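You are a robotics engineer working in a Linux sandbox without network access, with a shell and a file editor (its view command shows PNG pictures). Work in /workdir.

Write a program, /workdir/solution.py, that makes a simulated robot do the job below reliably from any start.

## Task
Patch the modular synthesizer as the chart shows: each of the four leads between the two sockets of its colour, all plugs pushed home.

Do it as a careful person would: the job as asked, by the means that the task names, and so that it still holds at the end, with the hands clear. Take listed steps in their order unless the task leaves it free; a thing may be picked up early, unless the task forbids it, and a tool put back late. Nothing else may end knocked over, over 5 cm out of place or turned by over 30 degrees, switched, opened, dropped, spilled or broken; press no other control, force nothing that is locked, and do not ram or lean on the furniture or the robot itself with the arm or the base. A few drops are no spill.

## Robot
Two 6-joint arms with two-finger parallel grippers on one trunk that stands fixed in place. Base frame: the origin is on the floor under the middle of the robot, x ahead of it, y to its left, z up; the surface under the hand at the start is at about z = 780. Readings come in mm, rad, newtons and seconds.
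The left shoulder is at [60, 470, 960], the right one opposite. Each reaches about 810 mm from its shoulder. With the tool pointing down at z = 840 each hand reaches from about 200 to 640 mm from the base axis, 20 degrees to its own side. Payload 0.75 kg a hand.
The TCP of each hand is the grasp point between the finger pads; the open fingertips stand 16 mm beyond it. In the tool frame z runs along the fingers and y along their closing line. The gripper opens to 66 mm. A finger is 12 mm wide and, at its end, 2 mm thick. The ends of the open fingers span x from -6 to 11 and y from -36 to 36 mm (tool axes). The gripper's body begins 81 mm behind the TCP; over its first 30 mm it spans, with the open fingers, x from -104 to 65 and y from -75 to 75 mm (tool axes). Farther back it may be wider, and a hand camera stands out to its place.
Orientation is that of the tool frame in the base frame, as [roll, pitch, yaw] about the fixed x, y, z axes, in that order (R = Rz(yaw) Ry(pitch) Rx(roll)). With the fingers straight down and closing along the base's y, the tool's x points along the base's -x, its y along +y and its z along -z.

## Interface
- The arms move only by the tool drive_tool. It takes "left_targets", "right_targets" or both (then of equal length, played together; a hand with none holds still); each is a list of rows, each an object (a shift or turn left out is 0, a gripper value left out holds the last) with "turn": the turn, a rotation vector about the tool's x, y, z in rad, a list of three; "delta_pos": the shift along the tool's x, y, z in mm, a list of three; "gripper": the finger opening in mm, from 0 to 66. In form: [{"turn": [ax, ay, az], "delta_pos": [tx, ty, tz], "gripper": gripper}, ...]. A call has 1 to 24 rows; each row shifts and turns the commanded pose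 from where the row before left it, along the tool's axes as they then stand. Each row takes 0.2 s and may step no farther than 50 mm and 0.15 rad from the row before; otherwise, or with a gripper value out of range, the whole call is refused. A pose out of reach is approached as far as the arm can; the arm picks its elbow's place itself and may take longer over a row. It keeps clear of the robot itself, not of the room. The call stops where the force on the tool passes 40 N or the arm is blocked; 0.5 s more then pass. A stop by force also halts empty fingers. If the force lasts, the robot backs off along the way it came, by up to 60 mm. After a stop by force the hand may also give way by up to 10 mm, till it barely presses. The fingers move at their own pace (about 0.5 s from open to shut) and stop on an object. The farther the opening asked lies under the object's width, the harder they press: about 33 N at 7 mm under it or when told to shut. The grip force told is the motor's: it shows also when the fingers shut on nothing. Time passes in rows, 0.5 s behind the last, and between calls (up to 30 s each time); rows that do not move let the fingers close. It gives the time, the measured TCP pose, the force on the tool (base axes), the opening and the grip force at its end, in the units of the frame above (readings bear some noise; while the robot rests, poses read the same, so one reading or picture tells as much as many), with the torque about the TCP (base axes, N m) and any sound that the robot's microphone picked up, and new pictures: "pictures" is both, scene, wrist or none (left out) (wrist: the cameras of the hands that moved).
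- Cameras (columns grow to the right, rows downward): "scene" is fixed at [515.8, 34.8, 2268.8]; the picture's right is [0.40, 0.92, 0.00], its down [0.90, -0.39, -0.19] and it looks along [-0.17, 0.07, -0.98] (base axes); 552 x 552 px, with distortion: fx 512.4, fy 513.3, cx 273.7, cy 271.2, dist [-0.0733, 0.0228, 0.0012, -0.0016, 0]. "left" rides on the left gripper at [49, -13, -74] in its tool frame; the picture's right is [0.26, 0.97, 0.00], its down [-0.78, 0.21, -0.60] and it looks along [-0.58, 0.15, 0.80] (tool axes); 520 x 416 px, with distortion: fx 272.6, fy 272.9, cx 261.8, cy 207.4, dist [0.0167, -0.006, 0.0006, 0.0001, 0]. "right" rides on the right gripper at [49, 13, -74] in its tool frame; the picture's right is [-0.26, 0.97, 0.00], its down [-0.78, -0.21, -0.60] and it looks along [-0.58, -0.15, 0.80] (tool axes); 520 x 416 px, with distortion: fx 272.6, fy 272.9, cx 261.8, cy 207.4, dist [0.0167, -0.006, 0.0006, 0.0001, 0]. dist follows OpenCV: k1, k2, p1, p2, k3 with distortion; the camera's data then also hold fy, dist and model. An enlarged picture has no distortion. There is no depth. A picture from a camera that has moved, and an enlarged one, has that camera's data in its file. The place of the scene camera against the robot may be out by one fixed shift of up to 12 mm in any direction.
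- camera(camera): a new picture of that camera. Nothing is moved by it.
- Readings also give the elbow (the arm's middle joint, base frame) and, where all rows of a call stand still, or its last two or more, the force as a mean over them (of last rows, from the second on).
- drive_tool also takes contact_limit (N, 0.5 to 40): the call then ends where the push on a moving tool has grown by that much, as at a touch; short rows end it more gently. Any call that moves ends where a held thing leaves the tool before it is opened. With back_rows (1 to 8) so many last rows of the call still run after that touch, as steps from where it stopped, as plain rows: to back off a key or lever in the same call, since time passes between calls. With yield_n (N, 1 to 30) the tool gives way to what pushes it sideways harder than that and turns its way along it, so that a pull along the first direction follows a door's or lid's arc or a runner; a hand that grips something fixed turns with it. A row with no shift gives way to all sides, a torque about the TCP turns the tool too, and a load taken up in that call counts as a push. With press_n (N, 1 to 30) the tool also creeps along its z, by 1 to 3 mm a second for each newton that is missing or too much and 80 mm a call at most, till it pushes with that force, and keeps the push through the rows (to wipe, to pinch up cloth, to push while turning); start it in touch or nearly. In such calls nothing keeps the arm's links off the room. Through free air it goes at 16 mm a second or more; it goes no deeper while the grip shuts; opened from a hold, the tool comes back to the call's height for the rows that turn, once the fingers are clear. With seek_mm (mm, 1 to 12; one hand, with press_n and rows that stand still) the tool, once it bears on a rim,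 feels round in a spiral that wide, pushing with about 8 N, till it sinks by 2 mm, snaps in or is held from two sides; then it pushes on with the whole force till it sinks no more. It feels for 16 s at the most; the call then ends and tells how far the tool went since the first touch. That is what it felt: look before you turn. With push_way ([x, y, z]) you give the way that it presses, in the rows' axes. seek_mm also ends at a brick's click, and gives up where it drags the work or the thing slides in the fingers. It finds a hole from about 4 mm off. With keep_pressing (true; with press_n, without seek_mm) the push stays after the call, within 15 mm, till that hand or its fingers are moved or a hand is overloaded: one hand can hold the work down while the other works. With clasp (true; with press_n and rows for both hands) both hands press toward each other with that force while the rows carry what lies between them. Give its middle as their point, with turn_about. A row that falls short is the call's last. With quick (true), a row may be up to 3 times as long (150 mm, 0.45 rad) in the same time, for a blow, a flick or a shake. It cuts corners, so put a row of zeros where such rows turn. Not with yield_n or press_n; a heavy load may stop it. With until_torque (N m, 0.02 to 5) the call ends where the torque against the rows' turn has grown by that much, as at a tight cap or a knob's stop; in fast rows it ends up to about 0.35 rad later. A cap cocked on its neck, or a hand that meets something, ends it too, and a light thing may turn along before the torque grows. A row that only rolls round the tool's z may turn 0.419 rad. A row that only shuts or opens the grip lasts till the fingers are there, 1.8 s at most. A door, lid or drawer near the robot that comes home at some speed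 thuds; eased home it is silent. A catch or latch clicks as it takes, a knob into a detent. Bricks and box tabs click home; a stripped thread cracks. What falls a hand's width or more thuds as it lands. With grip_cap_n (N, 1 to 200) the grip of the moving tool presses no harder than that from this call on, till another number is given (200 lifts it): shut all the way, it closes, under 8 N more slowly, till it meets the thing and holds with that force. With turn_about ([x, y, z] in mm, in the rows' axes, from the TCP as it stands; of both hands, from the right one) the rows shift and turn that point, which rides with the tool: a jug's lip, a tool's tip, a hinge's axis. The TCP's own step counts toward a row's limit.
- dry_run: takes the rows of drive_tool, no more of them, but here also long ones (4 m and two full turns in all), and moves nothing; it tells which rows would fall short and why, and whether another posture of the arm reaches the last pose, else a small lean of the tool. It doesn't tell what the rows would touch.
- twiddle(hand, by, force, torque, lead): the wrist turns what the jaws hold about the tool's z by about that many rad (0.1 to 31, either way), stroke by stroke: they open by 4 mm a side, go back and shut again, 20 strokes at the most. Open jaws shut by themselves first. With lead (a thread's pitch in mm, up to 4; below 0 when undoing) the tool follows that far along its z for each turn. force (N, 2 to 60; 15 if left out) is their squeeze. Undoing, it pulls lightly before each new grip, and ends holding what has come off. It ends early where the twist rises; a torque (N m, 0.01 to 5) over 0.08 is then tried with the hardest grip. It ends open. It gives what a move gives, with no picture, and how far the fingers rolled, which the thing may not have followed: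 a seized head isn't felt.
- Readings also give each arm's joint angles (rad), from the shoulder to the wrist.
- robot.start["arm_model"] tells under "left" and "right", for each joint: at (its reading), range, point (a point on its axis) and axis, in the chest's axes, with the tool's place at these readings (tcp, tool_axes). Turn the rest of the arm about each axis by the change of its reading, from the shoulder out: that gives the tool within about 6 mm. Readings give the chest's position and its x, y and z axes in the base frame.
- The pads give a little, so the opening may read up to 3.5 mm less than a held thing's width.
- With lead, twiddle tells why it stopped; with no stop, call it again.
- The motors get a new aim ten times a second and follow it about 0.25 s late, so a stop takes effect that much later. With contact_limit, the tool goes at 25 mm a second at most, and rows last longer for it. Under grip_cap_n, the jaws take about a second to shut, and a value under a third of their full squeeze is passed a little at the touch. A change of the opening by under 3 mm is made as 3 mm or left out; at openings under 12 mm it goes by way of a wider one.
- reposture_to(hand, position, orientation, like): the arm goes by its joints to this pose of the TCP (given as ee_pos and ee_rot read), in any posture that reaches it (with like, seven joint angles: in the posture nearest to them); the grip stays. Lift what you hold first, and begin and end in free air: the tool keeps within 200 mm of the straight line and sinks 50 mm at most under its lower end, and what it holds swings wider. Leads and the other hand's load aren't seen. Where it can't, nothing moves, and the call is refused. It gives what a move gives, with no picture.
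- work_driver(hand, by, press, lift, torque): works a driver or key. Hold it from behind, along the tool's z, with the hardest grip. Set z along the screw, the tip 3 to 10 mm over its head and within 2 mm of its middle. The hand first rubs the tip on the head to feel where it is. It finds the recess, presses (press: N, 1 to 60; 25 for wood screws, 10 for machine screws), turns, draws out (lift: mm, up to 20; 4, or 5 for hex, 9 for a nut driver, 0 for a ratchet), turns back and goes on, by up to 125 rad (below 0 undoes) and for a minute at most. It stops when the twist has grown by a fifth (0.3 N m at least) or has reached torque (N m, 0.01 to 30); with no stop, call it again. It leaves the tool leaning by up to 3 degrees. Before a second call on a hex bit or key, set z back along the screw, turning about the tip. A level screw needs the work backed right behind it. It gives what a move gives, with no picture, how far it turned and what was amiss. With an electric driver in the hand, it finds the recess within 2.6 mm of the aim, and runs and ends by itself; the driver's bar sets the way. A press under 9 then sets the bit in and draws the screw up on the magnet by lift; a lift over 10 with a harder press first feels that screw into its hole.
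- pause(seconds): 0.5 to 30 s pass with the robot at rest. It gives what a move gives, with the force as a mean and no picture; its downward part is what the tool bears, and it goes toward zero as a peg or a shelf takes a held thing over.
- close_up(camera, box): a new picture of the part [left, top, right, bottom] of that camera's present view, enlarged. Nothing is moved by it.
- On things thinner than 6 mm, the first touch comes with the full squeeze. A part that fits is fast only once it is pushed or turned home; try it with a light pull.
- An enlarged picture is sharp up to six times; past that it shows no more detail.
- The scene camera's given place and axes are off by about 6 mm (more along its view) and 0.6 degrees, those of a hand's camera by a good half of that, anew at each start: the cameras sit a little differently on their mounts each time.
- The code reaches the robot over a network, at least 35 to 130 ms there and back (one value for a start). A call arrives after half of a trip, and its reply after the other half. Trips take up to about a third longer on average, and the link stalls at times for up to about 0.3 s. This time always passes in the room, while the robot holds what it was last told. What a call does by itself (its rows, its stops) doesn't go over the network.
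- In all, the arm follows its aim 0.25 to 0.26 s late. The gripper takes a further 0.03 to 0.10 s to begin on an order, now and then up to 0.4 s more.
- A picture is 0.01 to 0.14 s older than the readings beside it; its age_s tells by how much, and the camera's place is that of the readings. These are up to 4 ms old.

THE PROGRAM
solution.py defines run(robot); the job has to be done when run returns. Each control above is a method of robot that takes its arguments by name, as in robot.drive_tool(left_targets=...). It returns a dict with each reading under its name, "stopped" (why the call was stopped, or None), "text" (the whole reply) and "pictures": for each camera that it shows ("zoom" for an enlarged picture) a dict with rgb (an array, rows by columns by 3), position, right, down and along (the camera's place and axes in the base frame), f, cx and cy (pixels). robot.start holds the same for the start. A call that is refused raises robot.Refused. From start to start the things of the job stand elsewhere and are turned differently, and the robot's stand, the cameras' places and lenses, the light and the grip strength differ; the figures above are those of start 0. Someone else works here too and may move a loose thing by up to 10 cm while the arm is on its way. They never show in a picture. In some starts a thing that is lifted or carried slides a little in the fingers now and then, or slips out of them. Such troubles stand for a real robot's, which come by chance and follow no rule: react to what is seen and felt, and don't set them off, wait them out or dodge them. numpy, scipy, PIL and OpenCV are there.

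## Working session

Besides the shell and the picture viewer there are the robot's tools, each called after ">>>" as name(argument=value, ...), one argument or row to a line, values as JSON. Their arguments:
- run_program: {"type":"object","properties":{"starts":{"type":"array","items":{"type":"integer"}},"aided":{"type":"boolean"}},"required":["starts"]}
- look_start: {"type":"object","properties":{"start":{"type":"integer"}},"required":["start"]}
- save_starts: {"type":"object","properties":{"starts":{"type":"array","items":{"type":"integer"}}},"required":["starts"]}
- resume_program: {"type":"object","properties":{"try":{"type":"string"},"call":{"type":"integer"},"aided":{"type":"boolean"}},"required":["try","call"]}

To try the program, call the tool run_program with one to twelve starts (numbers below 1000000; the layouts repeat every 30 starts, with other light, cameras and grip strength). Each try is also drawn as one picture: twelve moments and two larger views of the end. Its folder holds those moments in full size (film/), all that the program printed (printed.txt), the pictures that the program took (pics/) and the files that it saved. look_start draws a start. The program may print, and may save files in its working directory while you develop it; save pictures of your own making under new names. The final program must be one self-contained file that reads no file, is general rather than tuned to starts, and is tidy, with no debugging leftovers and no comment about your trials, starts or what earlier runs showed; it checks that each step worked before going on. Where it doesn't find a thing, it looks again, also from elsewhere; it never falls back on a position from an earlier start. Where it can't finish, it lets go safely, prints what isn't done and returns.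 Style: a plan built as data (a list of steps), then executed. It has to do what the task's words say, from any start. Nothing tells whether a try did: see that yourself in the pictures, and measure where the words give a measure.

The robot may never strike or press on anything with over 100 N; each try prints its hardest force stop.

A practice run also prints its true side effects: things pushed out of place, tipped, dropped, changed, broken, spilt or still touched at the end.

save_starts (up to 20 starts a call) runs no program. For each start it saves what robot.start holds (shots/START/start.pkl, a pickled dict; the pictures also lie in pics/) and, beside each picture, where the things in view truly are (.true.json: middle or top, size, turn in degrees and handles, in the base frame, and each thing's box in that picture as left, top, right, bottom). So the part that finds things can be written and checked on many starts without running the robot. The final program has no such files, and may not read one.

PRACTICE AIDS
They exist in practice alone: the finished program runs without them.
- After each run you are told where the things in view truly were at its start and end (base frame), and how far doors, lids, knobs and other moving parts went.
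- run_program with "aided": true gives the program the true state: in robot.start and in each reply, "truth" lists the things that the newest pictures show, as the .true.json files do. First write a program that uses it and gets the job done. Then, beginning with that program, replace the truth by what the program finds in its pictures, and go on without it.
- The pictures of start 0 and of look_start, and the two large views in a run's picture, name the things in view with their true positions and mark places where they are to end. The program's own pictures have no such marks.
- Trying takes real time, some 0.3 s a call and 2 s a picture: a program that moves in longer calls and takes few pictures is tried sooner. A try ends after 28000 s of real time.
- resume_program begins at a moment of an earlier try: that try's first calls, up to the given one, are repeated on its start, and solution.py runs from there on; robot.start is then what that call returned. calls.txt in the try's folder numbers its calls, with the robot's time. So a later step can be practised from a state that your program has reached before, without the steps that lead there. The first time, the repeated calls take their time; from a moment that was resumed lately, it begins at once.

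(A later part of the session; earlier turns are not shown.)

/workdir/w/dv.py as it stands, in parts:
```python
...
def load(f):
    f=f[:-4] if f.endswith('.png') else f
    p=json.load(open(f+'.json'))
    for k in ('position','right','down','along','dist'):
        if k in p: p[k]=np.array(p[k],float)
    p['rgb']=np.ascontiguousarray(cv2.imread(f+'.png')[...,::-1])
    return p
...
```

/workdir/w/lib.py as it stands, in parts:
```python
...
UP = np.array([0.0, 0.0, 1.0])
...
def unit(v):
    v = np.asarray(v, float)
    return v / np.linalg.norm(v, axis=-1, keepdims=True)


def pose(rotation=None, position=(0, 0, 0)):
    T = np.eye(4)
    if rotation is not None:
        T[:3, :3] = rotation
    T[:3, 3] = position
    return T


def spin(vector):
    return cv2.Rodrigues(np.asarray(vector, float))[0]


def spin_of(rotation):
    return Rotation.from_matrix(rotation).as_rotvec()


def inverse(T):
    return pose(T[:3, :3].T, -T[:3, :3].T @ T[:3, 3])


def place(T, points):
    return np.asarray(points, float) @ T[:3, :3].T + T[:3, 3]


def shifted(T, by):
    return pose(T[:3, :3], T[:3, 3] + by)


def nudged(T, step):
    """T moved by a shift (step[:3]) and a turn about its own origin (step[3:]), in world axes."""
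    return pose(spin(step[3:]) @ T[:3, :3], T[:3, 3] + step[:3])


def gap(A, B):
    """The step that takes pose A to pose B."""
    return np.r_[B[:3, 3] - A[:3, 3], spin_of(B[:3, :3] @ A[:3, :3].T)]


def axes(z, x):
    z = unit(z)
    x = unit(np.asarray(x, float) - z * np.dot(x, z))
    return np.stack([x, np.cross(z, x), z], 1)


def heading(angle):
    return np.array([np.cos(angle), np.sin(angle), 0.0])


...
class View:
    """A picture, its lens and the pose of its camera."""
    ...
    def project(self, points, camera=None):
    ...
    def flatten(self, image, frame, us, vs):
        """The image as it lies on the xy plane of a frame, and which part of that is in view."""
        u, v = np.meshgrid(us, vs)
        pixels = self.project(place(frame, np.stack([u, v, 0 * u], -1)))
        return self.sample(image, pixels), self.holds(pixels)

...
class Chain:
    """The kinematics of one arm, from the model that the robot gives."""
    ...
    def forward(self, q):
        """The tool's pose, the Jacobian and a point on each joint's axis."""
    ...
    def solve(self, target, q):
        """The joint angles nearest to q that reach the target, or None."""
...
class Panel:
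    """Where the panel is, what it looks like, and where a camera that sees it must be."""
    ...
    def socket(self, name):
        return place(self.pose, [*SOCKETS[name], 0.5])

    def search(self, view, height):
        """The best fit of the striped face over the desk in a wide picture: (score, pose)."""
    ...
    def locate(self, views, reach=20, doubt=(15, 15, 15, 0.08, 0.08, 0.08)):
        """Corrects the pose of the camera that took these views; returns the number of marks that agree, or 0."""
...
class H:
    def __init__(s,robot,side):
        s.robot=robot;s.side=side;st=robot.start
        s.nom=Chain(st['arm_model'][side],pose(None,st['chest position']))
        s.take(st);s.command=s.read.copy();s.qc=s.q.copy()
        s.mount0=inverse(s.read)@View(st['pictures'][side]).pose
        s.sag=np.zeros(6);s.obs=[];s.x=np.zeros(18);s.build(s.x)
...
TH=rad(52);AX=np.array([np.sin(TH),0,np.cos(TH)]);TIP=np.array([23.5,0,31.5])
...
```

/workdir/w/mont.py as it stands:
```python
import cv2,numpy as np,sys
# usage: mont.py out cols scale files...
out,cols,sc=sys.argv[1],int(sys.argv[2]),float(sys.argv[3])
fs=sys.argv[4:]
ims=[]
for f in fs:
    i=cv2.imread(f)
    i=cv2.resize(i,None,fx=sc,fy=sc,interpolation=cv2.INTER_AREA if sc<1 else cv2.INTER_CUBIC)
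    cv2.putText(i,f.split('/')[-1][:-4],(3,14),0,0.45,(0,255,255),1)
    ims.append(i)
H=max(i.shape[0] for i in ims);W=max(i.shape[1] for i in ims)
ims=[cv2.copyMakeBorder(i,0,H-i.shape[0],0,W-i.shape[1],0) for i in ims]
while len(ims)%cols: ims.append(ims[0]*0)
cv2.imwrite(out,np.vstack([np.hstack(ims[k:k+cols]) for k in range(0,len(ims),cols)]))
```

View /workdir/w/t.png

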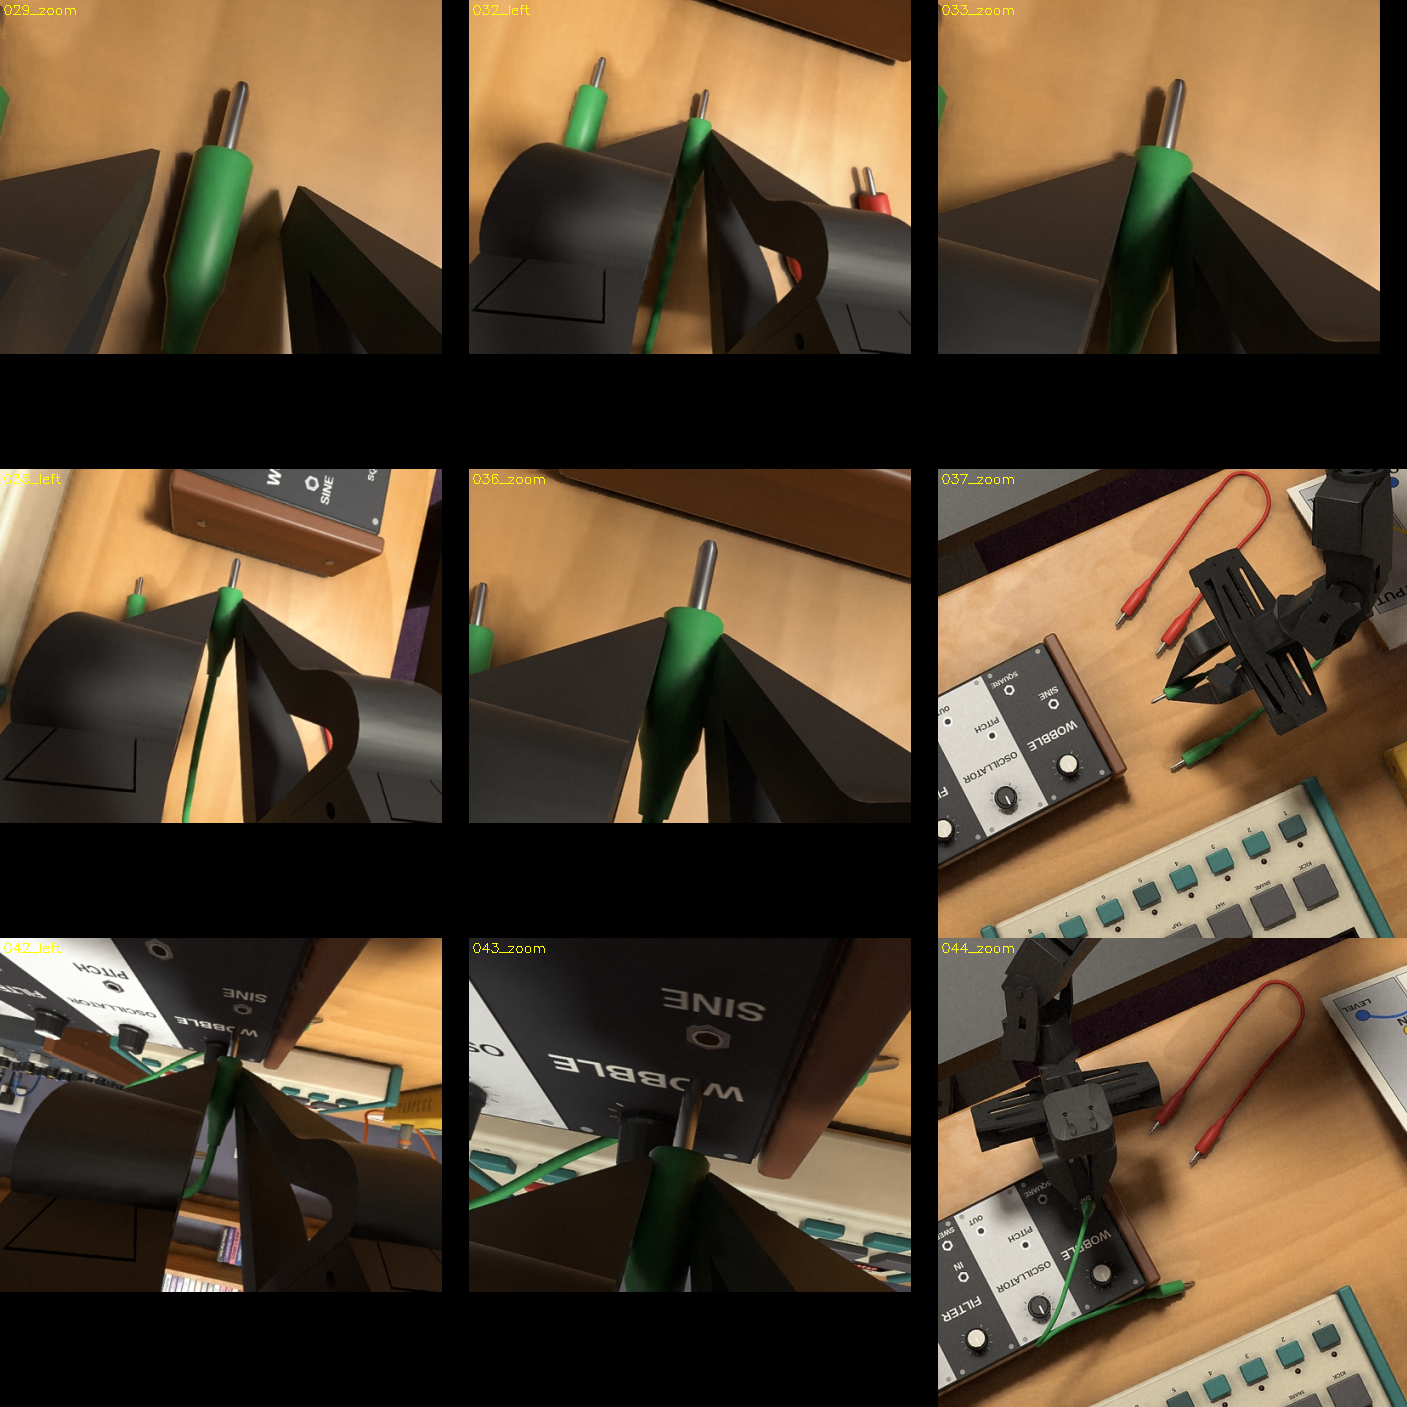

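```bash
cd /workdir && cat > w/lay.py <<'E'
import sys;sys.path.insert(0,'/workdir/w')
import os;os.chdir('/tmp')
from lib import *
import pickle
ims=[]
for s in range(20):
    st=pickle.load(open(f'/workdir/shots/{s}/start.pkl','rb'))
    v=View(st['pictures']['scene']);P=Panel();sc,T=P.search(v,830)
    T=shifted(T,[0,0,-45])
    us=np.arange(-620,560,2.5);vs=np.arange(330,-260,-2.5)
    im,_=v.flatten(v.rgb,T,us,vs);im=im[...,::-1].copy()
    cv2.putText(im,'%d (%d,%d) %d'%(s,T[0,3],T[1,3],np.degrees(np.arctan2(T[1,0],T[0,0]))),(3,230),0,0.45,(0,255,255),1)
    ims.append(im)
ims.append(ims[0]*0)
cv2.imwrite('/workdir/w/t.png',np.vstack([np.hstack(ims[k:k+3]) for k in range(0,21,3)]))
E
python w/lay.py
```

```text
(no output)
```

View /workdir/w/t.png

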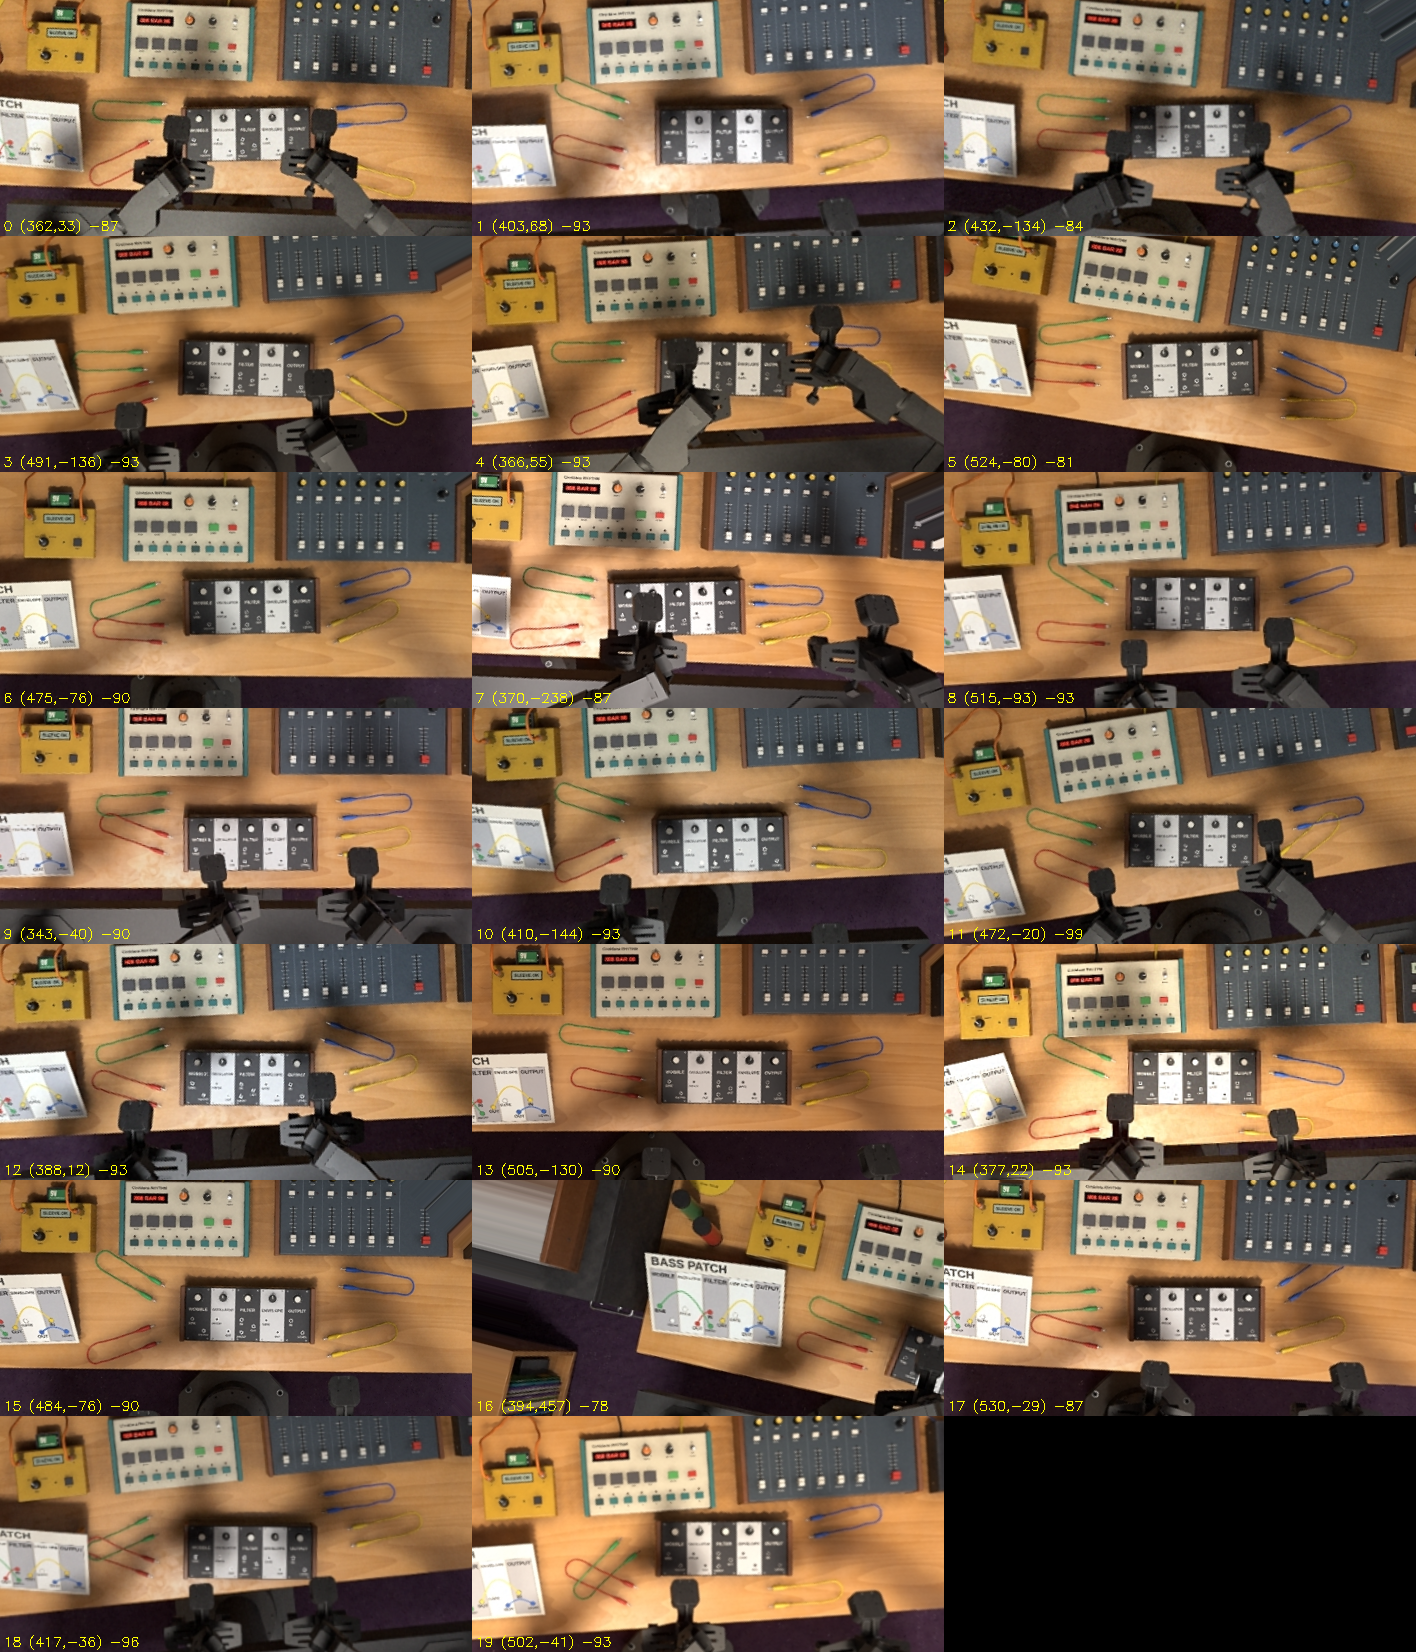

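```bash
cd /workdir && cat > src/c_hand.py <<'E'


# ---------------------------------------------------------------- the arms

class Trouble(Exception):
    """A step did not work out."""


class Hand:
    """One arm. Its joints read a little wrong, so its model is fitted to what its camera sees of the panel."""

    # Unknowns: six joint offsets, the arm's place against the panel, the camera's place on the hand.
    DOUBT = np.array([0.01, 0.01, 0.01, 0.04, 0.04, 0.08, 15, 15, 4, 0.003, 0.003, 0.02, 4, 4, 4, 0.005, 0.005, 0.005])
    SIGHTING = np.array([0.4, 0.4, 0.4, 0.003, 0.003, 0.003])
    # How far a joint's aim has to lead it before it moves, and the least move that is worth making (rad).
    STICKING = np.array([5.5, 10.5, 9, 5, 3, 3]) * 1e-3
    LEAST = np.array([0.8, 1, 1, 3, 2, 5]) * 1e-3

    def __init__(self, robot, side):
        start = robot.start
        self.robot, self.side = robot, side
        self.sign = 1 if side == "left" else -1
        self.told = Chain(start["arm_model"][side], pose(np.array(start["chest axes"]).T, start["chest position"]))
        self.read(start)
        self.command, self.aims = self.reading, self.joints
        self.given_mount = inverse(self.reading) @ View(start["pictures"][side]).pose
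        self.sag = np.zeros(6)
        self.sightings = []
        self.adjust(np.zeros(18))

    def read(self, reply):
        self.reading = pose(Rotation.from_euler("xyz", reply[self.side + "_ee_rot"]).as_matrix(), reply[self.side + "_ee_pos"])
        rounded = np.array(reply[self.side + "_joint angles"])[self.told.moving]
        exact = self.told.solve(self.reading, rounded)
        self.joints = rounded if exact is None else exact
        self.force = np.array(reply[self.side + "_force"])
        self.opening = reply[self.side + "_opening"]

    def adjust(self, unknowns):
        middle = pose(position=(430, 0, 830))
        shift = nudged(middle, unknowns[6:12]) @ inverse(middle)
        chain = copy.copy(self.told)
        chain.rest = chain.rest - unknowns[:6]
        chain.axes, chain.points = chain.axes @ shift[:3, :3].T, place(shift, chain.points)
        chain.tool = shift @ chain.tool
        self.unknowns, self.chain = unknowns, chain
        self.mount = self.given_mount @ nudged(np.eye(4), unknowns[12:])

    def learn(self, camera):
        """Refits the model to one more true pose of the camera. The newest counts most."""
        self.sightings = self.sightings[:4] + self.sightings[4:][-8:] + [(self.joints, camera)]
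        weights = np.r_[np.ones(len(self.sightings) - 1), 3]

        def misses(unknowns):
            self.adjust(unknowns)
            return np.concatenate([gap(self.chain.forward(q)[0] @ self.mount, seen) / self.SIGHTING * weight
                                   for (q, seen), weight in zip(self.sightings, weights)] + [unknowns / self.DOUBT])

        self.adjust(least_squares(misses, self.unknowns, x_scale=self.DOUBT, loss="soft_l1", f_scale=2, max_nfev=8).x)

    @property
    def tool(self):
        return self.chain.forward(self.joints)[0]

    def send(self, path, grip=None, **options):
        """Plays joint aims as rows. Returns the reply of the last call, which may have been stopped."""
        rows, way, before = [], np.zeros(6), self.joints
        for aims in path:
            step = gap(self.command, self.told.forward(aims)[0])
            count = 1 + int(max(np.linalg.norm(step[:3]) / 40, np.linalg.norm(step[3:]) / 0.12))
            for between in np.linspace(self.aims, aims, count + 1)[1:]:
                T = self.told.forward(between)[0]
                row = inverse(self.command) @ T
                rows.append({"delta_pos": row[:3, 3].tolist(), "turn": spin_of(row[:3, :3]).tolist()})
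                self.command = T
            way = np.clip(way + (aims - self.aims) / self.STICKING, -1, 1)
            self.aims = aims
        if grip is not None:
            rows[0]["gripper"] = grip
        for first in range(0, len(rows), 24):
            reply = self.robot.drive_tool(**{self.side + "_targets": rows[first:first + 24]}, **options)
            self.read(reply)
            if reply["stopped"] or "commanded pose is now" in reply["text"]:
                self.command, self.aims = self.reading, self.joints
                return reply
        lag, moved = self.aims - self.joints, self.joints - before
        if np.abs(moved).max() > 0.02:
            self.sag = lag - way * self.STICKING
        else:
            self.sag = np.where(np.abs(moved) > 0.0015, 0.4 * self.sag + 0.6 * (lag - np.sign(moved) * self.STICKING), self.sag)
        self.sag = np.clip(self.sag, lag - self.STICKING, lag + self.STICKING)
        return reply

    def posture(self, T):
        """Joint angles for a pose of the tool, elbow up and wrist bent, or None."""
        way = T[:3, 3] - self.chain.shoulder
        for roll in (0, -2, 2):
            q = self.chain.solve(T, [-self.sign * np.arctan2(way[1], way[0]), 0.3, 1.5, 0, 1.3, roll])
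            if q is not None and q[4] > 0.2 and abs(q[3]) < 2.4 and q[2] > 0.4:
                return q
        return None

    def route(self, start, end, point=(0, 0, 0), pace=40):
        """Joint angles that take a point of the tool along a straight line while the wrist turns evenly."""
        A, B = self.chain.forward(start)[0], self.chain.forward(end)[0]
        a, b = place(A, point), place(B, point)
        count = 1 + int(max(np.linalg.norm(b - a) / pace, np.abs(end - start).max() / (0.003 * pace)))
        path = []
        for share in np.linspace(0, 1, count + 1)[1:]:
            even = start + share * (end - start)
            turned = self.chain.forward(even)[0][:3, :3]
            q = self.chain.solve(pose(turned, a + share * (b - a) - turned @ point), even)
            path.append(even if q is None else q)
        return path

    def go(self, T, point=(0, 0, 0), pace=40, **options):
        end = self.posture(T)
        if end is None:
            raise Trouble("a pose is out of reach")
        path = self.route(self.joints, end, point, pace)
        reply = self.send([q + self.sag for q in path], **options)
        if reply["stopped"]:
            raise Trouble(reply["stopped"])
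        return reply

    def settle(self, T, point, within=0.7):
        """Edges a point of the tool to its place against the joints' friction. Returns what is left to go."""
        wanted = self.chain.solve(T, self.joints)
        for _ in range(8):
            left = place(T, point) - place(self.tool, point)
            if wanted is None or np.abs(left / (1, 1, 2)).max() < within:
                break
            change = wanted - self.joints
            resting = self.joints + 0.5 * np.clip(self.aims - self.joints - self.sag, -self.STICKING, self.STICKING)
            reply = self.send([self.sag + np.where(np.abs(change) > self.LEAST, wanted + np.sign(change) * self.STICKING, resting)])
            if reply["stopped"]:
                raise Trouble(reply["stopped"])
        return place(T, point) - place(self.tool, point)

    def grip(self, opening):
        self.send([self.aims] * 4, opening)

    def look(self):
        view = View(self.robot.camera(camera=self.side)["pictures"][self.side])
        view.pose = self.tool @ self.mount
        return view
E
sed -i '1i import copy\n' src/a_geom.py && head -5 src/a_geom.py
cat > w/dev3.py <<'E'

import pickle
np.set_printoptions(precision=2,suppress=True,linewidth=200)
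LOG=open('log.txt','w')
def log(*a): print(*a,file=LOG,flush=True)
rad=np.radians
DOWN=axes([0,0,-1],[-1,0,0])
Hand.__getstate__=lambda s:{k:v for k,v in s.__dict__.items() if k!='robot'}
def extra(r): return [l for l in r['text'].split('\n') if not l.startswith(('left_','right_','chest','clock','left joints','right joints','truth','stops so'))]
def calib(s,P,vs,reach=20):
    g=vs[0].pose;n=P.locate(vs,reach);d=gap(g,vs[0].pose)
    log(' calib',s.side,n,d[:3],np.degrees(d[3:]))
    if n: s.learn(vs[0].pose)
    return n
def zoom(robot,cam,wide,P,half):
    c=wide.project(P);h=half*wide.size/wide.size[0]
    c=np.clip(c,h,wide.size-h)
    v=View(robot.close_up(camera=cam,box=[int(v) for v in (*(c-h),*(c+h))])['pictures']['zoom']);v.pose=wide.pose;return v
def setup(robot,true=None):
    L,R=Hand(robot,'left'),Hand(robot,'right')
    L.go(pose(DOWN,[280,420,1080]));R.go(pose(DOWN,[280,-520,1080]))
    P=Panel();w=View(robot.camera(camera='scene')['pictures']['scene'])
    sc,P.pose=P.search(w,830)
    if true is not None: P.pose=true
    vs=[zoom(robot,'scene',w,place(P.pose,[u,0,0]),w.size[0]/12) for u in (-75,75)]
    n=P.locate(vs,doubt=(15,15,15,.002,.002,.05))
    P.learn(vs);w.pose=vs[0].pose
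    return L,R,P,w
def lean(az,tilt,sign):
    z=heading(az)*np.sin(tilt)-UP*np.cos(tilt)
    return axes(z,sign*(heading(az)*np.cos(tilt)+UP*np.sin(tilt)))
def at(R,p,point=(0,0,12)): return pose(R,np.array(p,float)-R@np.array(point,float))
def calibrate(h,P):
    sg=h.sign;yaw=np.arctan2(P.pose[1,1],P.pose[0,1])
    for u,v,z,az,tilt,sign in [(-120,0,130,0,0,-1),(-150,-10,100,-110,38,1),(-120,0,130,-60,0,-1),(-90,-50,70,-10,30,-1)]:
        try: h.go(pose(lean(yaw+rad(az)*sg,rad(tilt),sign),place(P.pose,[u*sg,v,z])),grip=40)
        except Trouble as e: log(e);continue
        calib(h,P,[h.look()],25 if not h.sightings else 15)
    log('x',np.degrees(h.unknowns[:6]),h.unknowns[6:9],h.unknowns[12:15])
def look_pose(h,target,az,el,dist):
    way=heading(az)*np.cos(el)-UP*np.sin(el)
    ray=h.mount[:3,:3]@unit([0,-0.45,1])
    A=axes(ray,[1,0,0]);B=axes(way,-UP)
    R=B@A.T
    return pose(R,target-way*dist-R@h.mount[:3,3])
def pick(h,tipw,a,TH=rad(45),sign=-1,TIP=np.array([-14.6,0,34.2])):
    Rp=lean(np.arctan2(a[1],a[0]),np.pi/2-TH,sign)
    h.go(at(Rp,tipw+[0,0,100],TIP),grip=26);h.look()
    h.go(at(Rp,tipw+[0,0,12],TIP),pace=15);log(h.settle(at(Rp,tipw+[0,0,8],TIP),TIP,1));h.look()
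    for i in range(12):
        h.send([h.chain.solve(shifted(h.chain.forward(h.aims)[0],[0,0,-1.5]),h.aims)])
        log(' down',place(h.tool,TIP)-tipw,h.force)
        if h.force[2]>4: break
    T=inverse(h.tool);t=place(T,tipw)*[1,0,1];ax=unit(T[:3,:3]@a*[1,0,1])
    h.grip(0);log('grip',h.opening,h.force,t,ax)
    return t,ax
E
cat > w/mk.sh <<'E'
cd /workdir; cat src/a_geom.py src/b_panel.py src/c_hand.py w/dev3.py > w/lib.py
E
sh w/mk.sh
cat > solution.py <<'E'
import sys;sys.path.insert(0,'/workdir/w')
from lib import *
def run(robot):
    L,R,P,w=setup(robot,pose(spin(UP*rad(-87.1)),(366,28,830)))
    calibrate(R,P);R.go(pose(DOWN,[300,-350,1050]));calibrate(L,P)
    c=np.array([386,257,785.]);a=unit([0.03,-1,0])
    t,ax=pick(L,c+25.7*a,a)
    L.look()
    S=P.socket('wobble sine');Ri=lean(rad(0),abs(np.arctan2(ax[0],ax[2])),1)
    R.go(look_pose(R,S+[0,0,20],rad(80),rad(35),300))
    L.go(shifted(L.tool,[0,0,70]),pace=20);L.look()
    L.go(at(Ri,S+[0,0,30],t),t,pace=20);log(L.joints)
    L.go(at(Ri,S+[0,0,6],t),t,pace=10);log(L.settle(at(Ri,S+[0,0,4],t),t))
    v=L.look();calib(L,P,[v]);z=zoom(robot,'left',v,S+[0,0,15],90)
    log(L.settle(at(Ri,S+[0,0,3],t),t,0.5))
    v=L.look();calib(L,P,[v]);z=zoom(robot,'left',v,S+[0,0,15],90)
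    v2=R.look();calib(R,P,[v2]);z2=zoom(robot,'right',v2,S+[0,0,25],44)
    zoom(robot,'scene',w,S+[0,40,0],70)
    log('tip',place(L.tool,t)-S,L.tool[:3,:3]@ax)
    pickle.dump((L,R,P,w,v,z,v2,z2,t,ax),open('state.pkl','wb'))
E
```

```text
import copy

import cv2
import numpy as np
from scipy.optimize import least_squares
```

>>> run_program(
  starts=[0],
)

```text
start 0: the program ran to its end; ended at 87 s after 62 calls; force stops 0; side effects: patch green a is still touched; picture: runs/013_start0/film.png
truly, at the start (base frame, mm): red patch lead middle [263.0, 360.0, 783.0]; red patch plug middle [289.0, 265.0, 785.0], turned -131.0 degrees; red patch plug middle [328.0, 286.0, 785.0], turned -134.0 degrees; green patch lead middle [407.0, 354.0, 783.0]; green patch plug middle [386.0, 257.0, 785.0], turned -163.0 degrees; green patch plug middle [430.0, 257.0, 785.0], turned -168.0 degrees; yellow patch lead middle [250.0, -332.0, 783.0]; yellow patch plug middle [251.0, -233.0, 785.0], turned 175.0 degrees; yellow patch plug middle [294.0, -243.0, 785.0], turned -147.0 degrees; blue patch lead middle [426.0, -301.0, 783.0]; blue patch plug middle [393.0, -207.0, 785.0], turned -163.0 degrees; blue patch plug middle [437.0, -202.0, 785.0], turned -154.0 degrees; output knob middle [412.0, -88.0, 838.0], turned to -0.0 degrees (shut -135.0, open 135.0); envelope knob middle [409.0, -29.0, 838.0], turned to -0.0 degrees (shut -135.0, open 135.0); filter knob middle [406.0, 30.0, 838.0], turned to -0.0 degrees (shut -135.0, open 135.0); wobble knob middle [400.0, 148.0, 838.0], turned to -0.0 degrees (shut -135.0, open 135.0)
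truly, at the end (base frame, mm): red patch lead middle [263.0, 360.0, 783.0]; red patch plug middle [289.0, 265.0, 785.0], turned -131.0 degrees; red patch plug middle [328.0, 286.0, 785.0], turned -134.0 degrees; green patch lead middle [406.0, 119.0, 883.0]; green patch plug middle [346.0, 159.0, 860.0], turned -179.0 degrees; green patch plug middle [432.0, 195.0, 793.0], turned -175.0 degrees; yellow patch lead middle [250.0, -332.0, 783.0]; yellow patch plug middle [294.0, -243.0, 785.0], turned -147.0 degrees; blue patch lead middle [426.0, -301.0, 783.0]; blue patch plug middle [393.0, -207.0, 785.0], turned -163.0 degrees; blue patch plug middle [437.0, -202.0, 785.0], turned -154.0 degrees; wobble knob middle [400.0, 148.0, 838.0], turned to -0.0 degrees (shut -135.0, open 135.0); oscillator knob middle [403.0, 89.0, 838.0], turned to -0.0 degrees (shut -135.0, open 135.0); modular synthesizer middle [366.0, 28.0, 806.0], turned -87.0 degrees; filter knob middle [406.0, 30.0, 838.0], turned to -0.0 degrees (shut -135.0, open 135.0); envelope knob middle [409.0, -29.0, 838.0], turned to -0.0 degrees (shut -135.0, open 135.0)
truly, parts that move: output knob turns from -135 (shut) to 135 (open) degrees: -0 at the start, -0 to -0 on the way, -0 at the end; envelope knob turns from -135 (shut) to 135 (open) degrees: -0 at the start, -0 to -0 on the way, -0 at the end; filter knob turns from -135 (shut) to 135 (open) degrees: -0 at the start, -0 to -0 on the way, -0 at the end; wobble knob turns from -135 (shut) to 135 (open) degrees: -0 at the start, -0 to -0 on the way, -0 at the end; recorder record button slides from 0 (shut) to 3 (open) mm: -0 at the start, -0 to -0 on the way, -0 at the end; recorder stop button slides from 0 (shut) to 3 (open) mm: -0 at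 the start, -0 to -0 on the way, -0 at the end; cable test button slides from 0 (shut) to 3 (open) mm: -0 at the start, -0 to -0 on the way, -0 at the end; drums channel fader slides from 0 (shut) to 72 (open) mm: 0 at the start, 0 to 0 on the way, 0 at the end
```

```bash
cd /workdir && tail -22 runs/013_start0/log.txt; cd runs/013_start0/pics; python ../../../w/mont.py ../../../w/t.png 3 0.85 $(ls *.png | tail -11 | sed -e '5,6d')
```

```text
 calib right 34 [ 3.75 -1.86 -0.27] [-0.32  0.3  -0.52]
x [-0.14  0.01  0.04  1.8  -0.26  2.8 ] [ 3.29 -3.94 -1.65] [-4.   -0.37  5.37]
 calib left 31 [-0.31  1.48  1.87] [ 1.15 -0.36 -3.38]
 calib left 32 [ 3.03  2.23 -0.19] [-0.47  0.52 -0.33]
 calib left 36 [-0.77 -1.1   0.37] [-0.37 -0.54  0.24]
 calib left 46 [ 1.1  -0.72  0.45] [0.21 0.2  0.38]
x [ 0.1  -0.09 -0.14 -0.64  0.88 -2.63] [ 0.39 -1.75  0.2 ] [-1.68  1.19 -0.38]
[ 0.76 -0.94  0.95]
 down [-0.41  1.03  6.65] [-2.8  0.1  1.8]
 down [-0.84  1.25  4.39] [-2.  -0.2  2. ]
 down [-0.36  1.23  3.5 ] [-1.4  0.4  1.3]
 down [-0.13  2.52  1.62] [-2.9  1.   1.6]
 down [0.04 2.28 0.4 ] [-3.6  1.4  3.9]
 down [0.18 2.26 0.34] [-3.8  2.7  7.8]
grip 9.2 [-4.   0.9  5.5] [-15.96  -0.    36.03] [-0.71  0.    0.71]
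[ 1.15  0.21  2.11 -1.1   0.81 -1.12]
[-0.21 -0.46 -0.29]
 calib left 19 [-0.43 -1.72 -0.77] [-0.15 -0.08 -0.05]
[ 0.09 -0.17  0.23]
 calib left 19 [-1.16  0.12 -0.89] [-0.09 -0.65 -0.12]
 calib right 26 [1.95 3.88 3.2 ] [ 0.59 -0.63 -0.26]
tip [ 0.68 -0.17  2.06] [ 0.01  0.   -1.  ]
```

View /workdir/w/t.png

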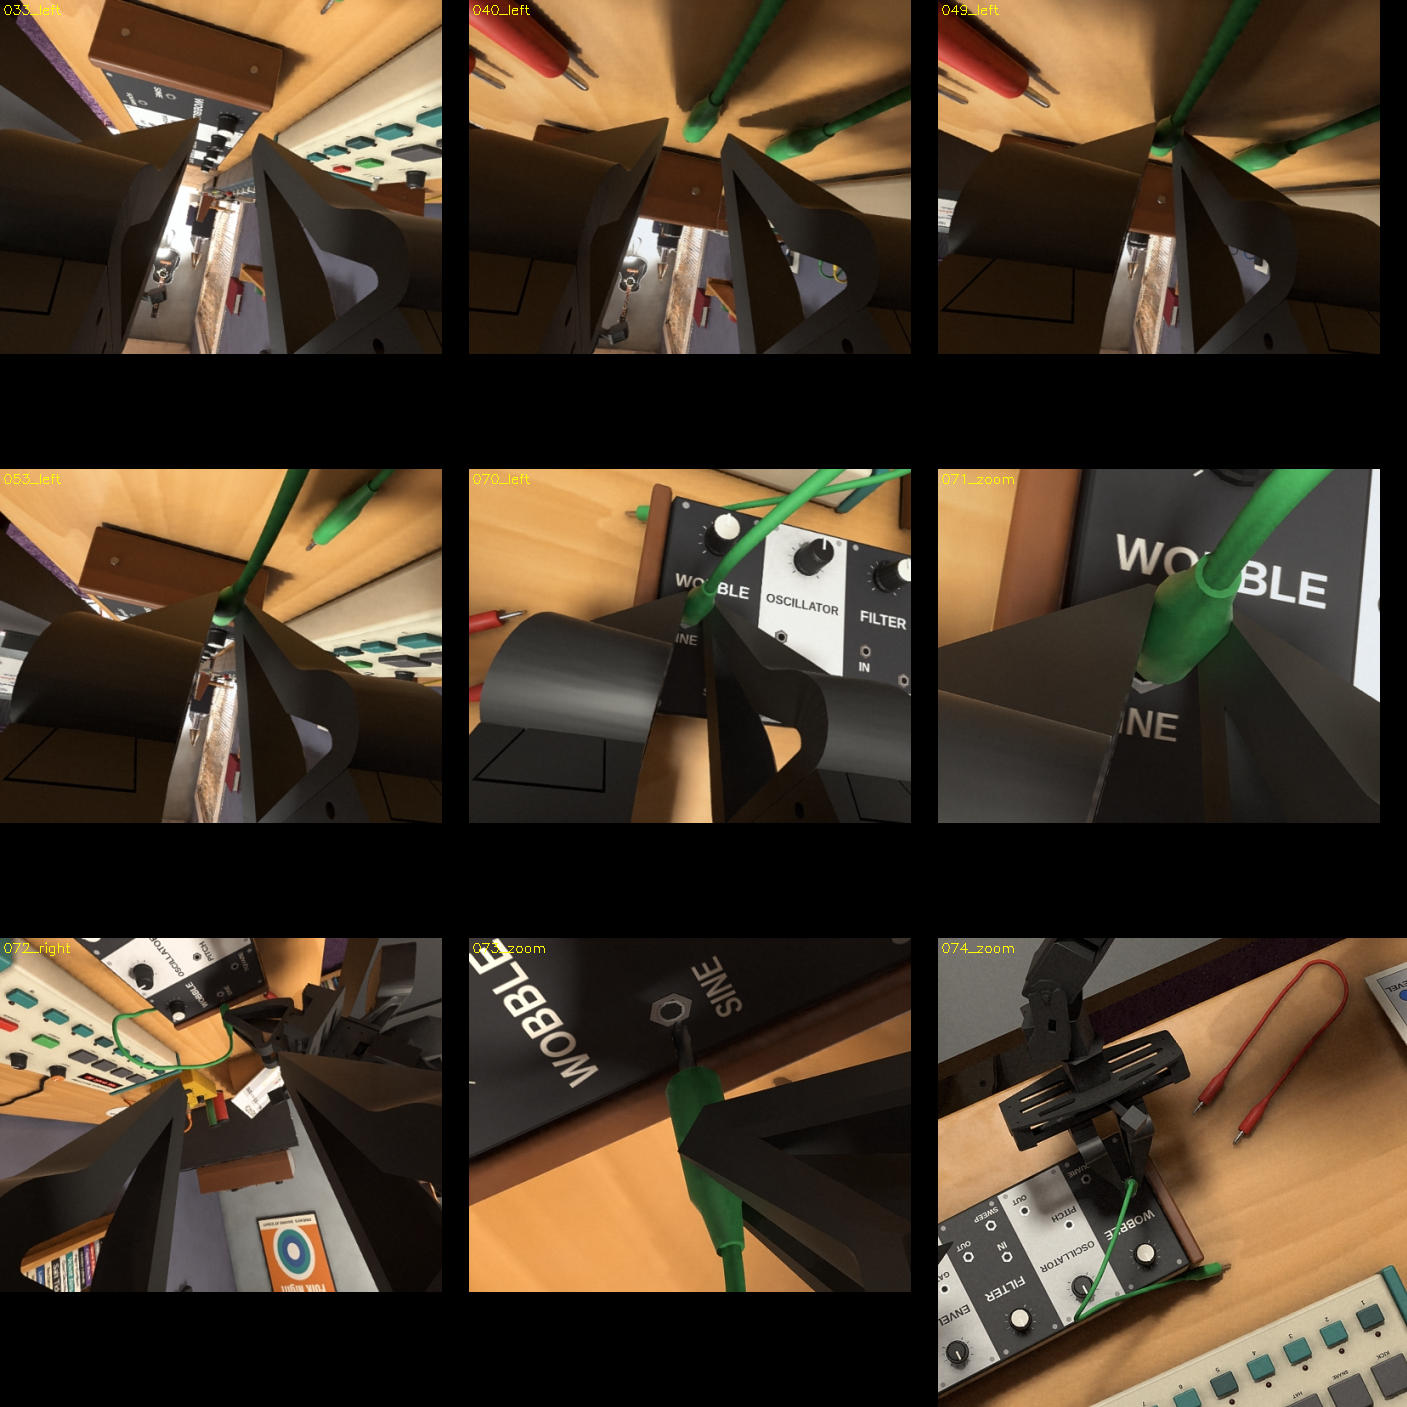

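```bash
cd /workdir && cat > solution.py <<'E'
import sys;sys.path.insert(0,'/workdir/w')
from lib import *
def run(robot):
    L,R,P,w,v,z,v2,z2,t,ax=pickle.load(open('/workdir/runs/013_start0/state.pkl','rb'));L.robot=R.robot=robot
    S=P.socket('wobble sine');Ri=L.tool[:3,:3]
    log(L.settle(at(Ri,S+[1.5,0,1.5],t),t,0.5))
    def obs(): zoom(robot,'right',v2,S+[0,0,20],44)
    obs()
    for i in range(24):
        r=L.send([L.chain.solve(shifted(L.chain.forward(L.aims)[0],[0,0,-1.5]),L.aims)])
        log(i,place(L.tool,t)-S,L.tool[:3,:3]@ax,L.force,extra(r))
        if i%4==3: obs()
        if L.force[2]>32 or r['stopped']: break
    obs()
    v=L.look();calib(L,P,[v]);log(place(L.tool,t)-S)
    for i in range(8):
        r=L.send([L.chain.solve(shifted(L.chain.forward(L.aims)[0],[0,0,1.5]),L.aims)])
        log(i,place(L.tool,t)-S,L.tool[:3,:3]@ax,L.force,extra(r))
        if L.force[2]<2:break
    L.grip(22);obs()
    L.go(shifted(L.tool,-40*L.tool[:3,2]));obs();L.look()
E
```

```text
(no output)
```

>>> resume_program(
  try="runs/013_start0",
  call=62,
)

```text
start 0: the program ran to its end; ended at 121 s after 54 calls; force stops 0; side effects: none; picture: runs/014_start0/film.png
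truly, at the start (base frame, mm): red patch lead middle [263.0, 360.0, 783.0]; red patch plug middle [289.0, 265.0, 785.0], turned -131.0 degrees; red patch plug middle [328.0, 286.0, 785.0], turned -134.0 degrees; green patch lead middle [407.0, 354.0, 783.0]; green patch plug middle [386.0, 257.0, 785.0], turned -163.0 degrees; green patch plug middle [430.0, 257.0, 785.0], turned -168.0 degrees; yellow patch lead middle [250.0, -332.0, 783.0]; yellow patch plug middle [251.0, -233.0, 785.0], turned 175.0 degrees; yellow patch plug middle [294.0, -243.0, 785.0], turned -147.0 degrees; blue patch lead middle [426.0, -301.0, 783.0]; blue patch plug middle [393.0, -207.0, 785.0], turned -163.0 degrees; blue patch plug middle [437.0, -202.0, 785.0], turned -154.0 degrees; output knob middle [412.0, -88.0, 838.0], turned to -0.0 degrees (shut -135.0, open 135.0); envelope knob middle [409.0, -29.0, 838.0], turned to -0.0 degrees (shut -135.0, open 135.0); filter knob middle [406.0, 30.0, 838.0], turned to -0.0 degrees (shut -135.0, open 135.0); wobble knob middle [400.0, 148.0, 838.0], turned to -0.0 degrees (shut -135.0, open 135.0)
truly, at the end (base frame, mm): red patch lead middle [263.0, 360.0, 783.0]; red patch plug middle [289.0, 265.0, 785.0], turned -131.0 degrees; red patch plug middle [328.0, 286.0, 785.0], turned -134.0 degrees; green patch lead middle [453.0, 97.0, 801.0]; green patch plug middle [377.0, 144.0, 836.0], turned -115.0 degrees; green patch plug middle [433.0, 192.0, 785.0], turned -176.0 degrees; yellow patch lead middle [250.0, -332.0, 783.0]; yellow patch plug middle [294.0, -243.0, 785.0], turned -147.0 degrees; blue patch lead middle [426.0, -301.0, 783.0]; blue patch plug middle [393.0, -207.0, 785.0], turned -163.0 degrees; blue patch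 plug middle [437.0, -202.0, 785.0], turned -154.0 degrees; wobble knob middle [400.0, 148.0, 838.0], turned to 0.0 degrees (shut -135.0, open 135.0); oscillator knob middle [403.0, 89.0, 838.0], turned to 0.0 degrees (shut -135.0, open 135.0); modular synthesizer middle [366.0, 28.0, 806.0], turned -87.0 degrees; filter knob middle [406.0, 30.0, 838.0], turned to 0.0 degrees (shut -135.0, open 135.0); envelope knob middle [409.0, -29.0, 838.0], turned to 0.0 degrees (shut -135.0, open 135.0)
truly, parts that move: output knob turns from -135 (shut) to 135 (open) degrees: -0 at the start, -0 to -0 on the way, -0 at the end; envelope knob turns from -135 (shut) to 135 (open) degrees: -0 at the start, -0 to -0 on the way, 0 at the end; filter knob turns from -135 (shut) to 135 (open) degrees: -0 at the start, -0 to -0 on the way, 0 at the end; wobble knob turns from -135 (shut) to 135 (open) degrees: -0 at the start, -0 to -0 on the way, 0 at the end; recorder record button slides from 0 (shut) to 3 (open) mm: -0 at the start, -0 to -0 on the way, -0 at the end; recorder stop button slides from 0 (shut) to 3 (open) mm: -0 at the start, -0 to -0 on the way, -0 at the end; cable test button slides from 0 (shut) to 3 (open) mm: -0 at the start, -0 to -0 on the way, -0 at the end; drums channel fader slides from 0 (shut) to 72 (open) mm: 0 at the start, 0 to 0 on the way, 0 at the end
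```

```bash
cd /workdir && cat runs/014_start0/log.txt; cd runs/014_start0/pics; python ../../../w/mont.py ../../../w/t.png 4 0.6 $(ls *.png | tail -11 )
```

```text
[-0.24  1.28 -2.1 ]
0 [ 2.19 -2.22  3.98] [ 0.01 -0.   -1.  ] [ 0.5  0.8 -1.7] []
1 [ 2.29 -2.37  4.19] [ 0.02 -0.   -1.  ] [ 0.7 -0.8 -1.5] []
2 [ 3.01 -3.    4.65] [ 0.02 -0.01 -1.  ] [-0.2 -0.8  0.4] []
3 [ 3.5  -3.52  5.11] [ 0.02 -0.01 -1.  ] [ 0.4 -0.1  1.8] []
4 [ 3.67 -4.57  5.16] [ 0.02 -0.01 -1.  ] [0.5 1.3 1.7] []
5 [ 3.78 -4.56  4.16] [ 0.02 -0.01 -1.  ] [-1.1  1.1  0.9] []
6 [ 4.01 -4.85  2.06] [ 0.02 -0.02 -1.  ] [0.1 0.6 0.6] []
7 [ 4.37 -5.25  0.89] [ 0.02 -0.02 -1.  ] [-0.1  0.1  1.3] []
8 [ 4.17 -5.8   0.19] [ 0.02 -0.02 -1.  ] [ 0.1 -1.3  1.9] []
9 [ 4.76 -6.15 -1.66] [ 0.03 -0.02 -1.  ] [ 0.2 -0.3  2.4] []
10 [ 5.04 -6.31 -1.72] [ 0.03 -0.02 -1.  ] [-0.9  0.4  3. ] []
11 [ 5.33 -6.6  -1.77] [ 0.03 -0.02 -1.  ] [-0.7  1.1  5.2] []
12 [ 5.94 -7.   -1.9 ] [ 0.03 -0.02 -1.  ] [-2.2  2.   8.2] []
13 [ 6.39 -7.26 -1.91] [ 0.04 -0.02 -1.  ] [-2.2  2.6 10.2] []
14 [ 6.53 -7.5  -1.99] [ 0.04 -0.02 -1.  ] [-2.8  3.5 12.9] []
15 [ 7.18 -8.04 -2.  ] [ 0.04 -0.03 -1.  ] [-4.6  4.5 14.4] []
16 [ 7.62 -8.13 -2.01] [ 0.05 -0.03 -1.  ] [-5.5  5.2 15.7] []
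17 [ 8.35 -8.35 -2.14] [ 0.05 -0.03 -1.  ] [-5.   6.4 17.7] []
18 [ 8.78 -8.46 -2.21] [ 0.05 -0.03 -1.  ] [-4.5  6.8 18.3] []
19 [ 9.91 -8.64 -2.38] [ 0.06 -0.03 -1.  ] [-4.6  8.  21.1] []
20 [10.89 -8.65 -2.43] [ 0.06 -0.03 -1.  ] [-3.7  6.3 20.5] []
21 [12.99 -8.45 -2.71] [ 0.07 -0.03 -1.  ] [-2.9  6.4 22. ] []
22 [13.82 -8.46 -3.33] [ 0.07 -0.03 -1.  ] [-2.6  6.  22.2] []
23 [15.59 -8.48 -3.83] [ 0.07 -0.04 -1.  ] [-1.3  5.8 21.6] []
 calib left 16 [ 0.89 -0.18  0.48] [0.07 0.46 0.11]
[15.31 -8.04 -4.1 ]
0 [15.51 -8.12 -4.1 ] [ 0.07 -0.03 -1.  ] [ 0.   5.9 20.3] []
1 [15.51 -8.1  -4.11] [ 0.07 -0.03 -1.  ] [ 0.4  3.4 18.8] []
2 [15.35 -8.1  -4.1 ] [ 0.06 -0.03 -1.  ] [ 2.1  2.9 17.2] []
3 [15.28 -8.07 -4.14] [ 0.06 -0.03 -1.  ] [ 2.9  1.2 15.1] []
4 [15.06 -7.98 -4.11] [ 0.06 -0.03 -1.  ] [ 4.2 -0.6 12.1] []
5 [14.27 -7.68 -4.12] [ 0.05 -0.03 -1.  ] [ 4.4 -0.7 10.9] []
6 [13.93 -7.57 -4.14] [ 0.05 -0.03 -1.  ] [ 4.7 -0.4 10.6] []
7 [12.72 -7.19 -4.27] [ 0.05 -0.03 -1.  ] [ 4.2 -1.2  7.6] []
```

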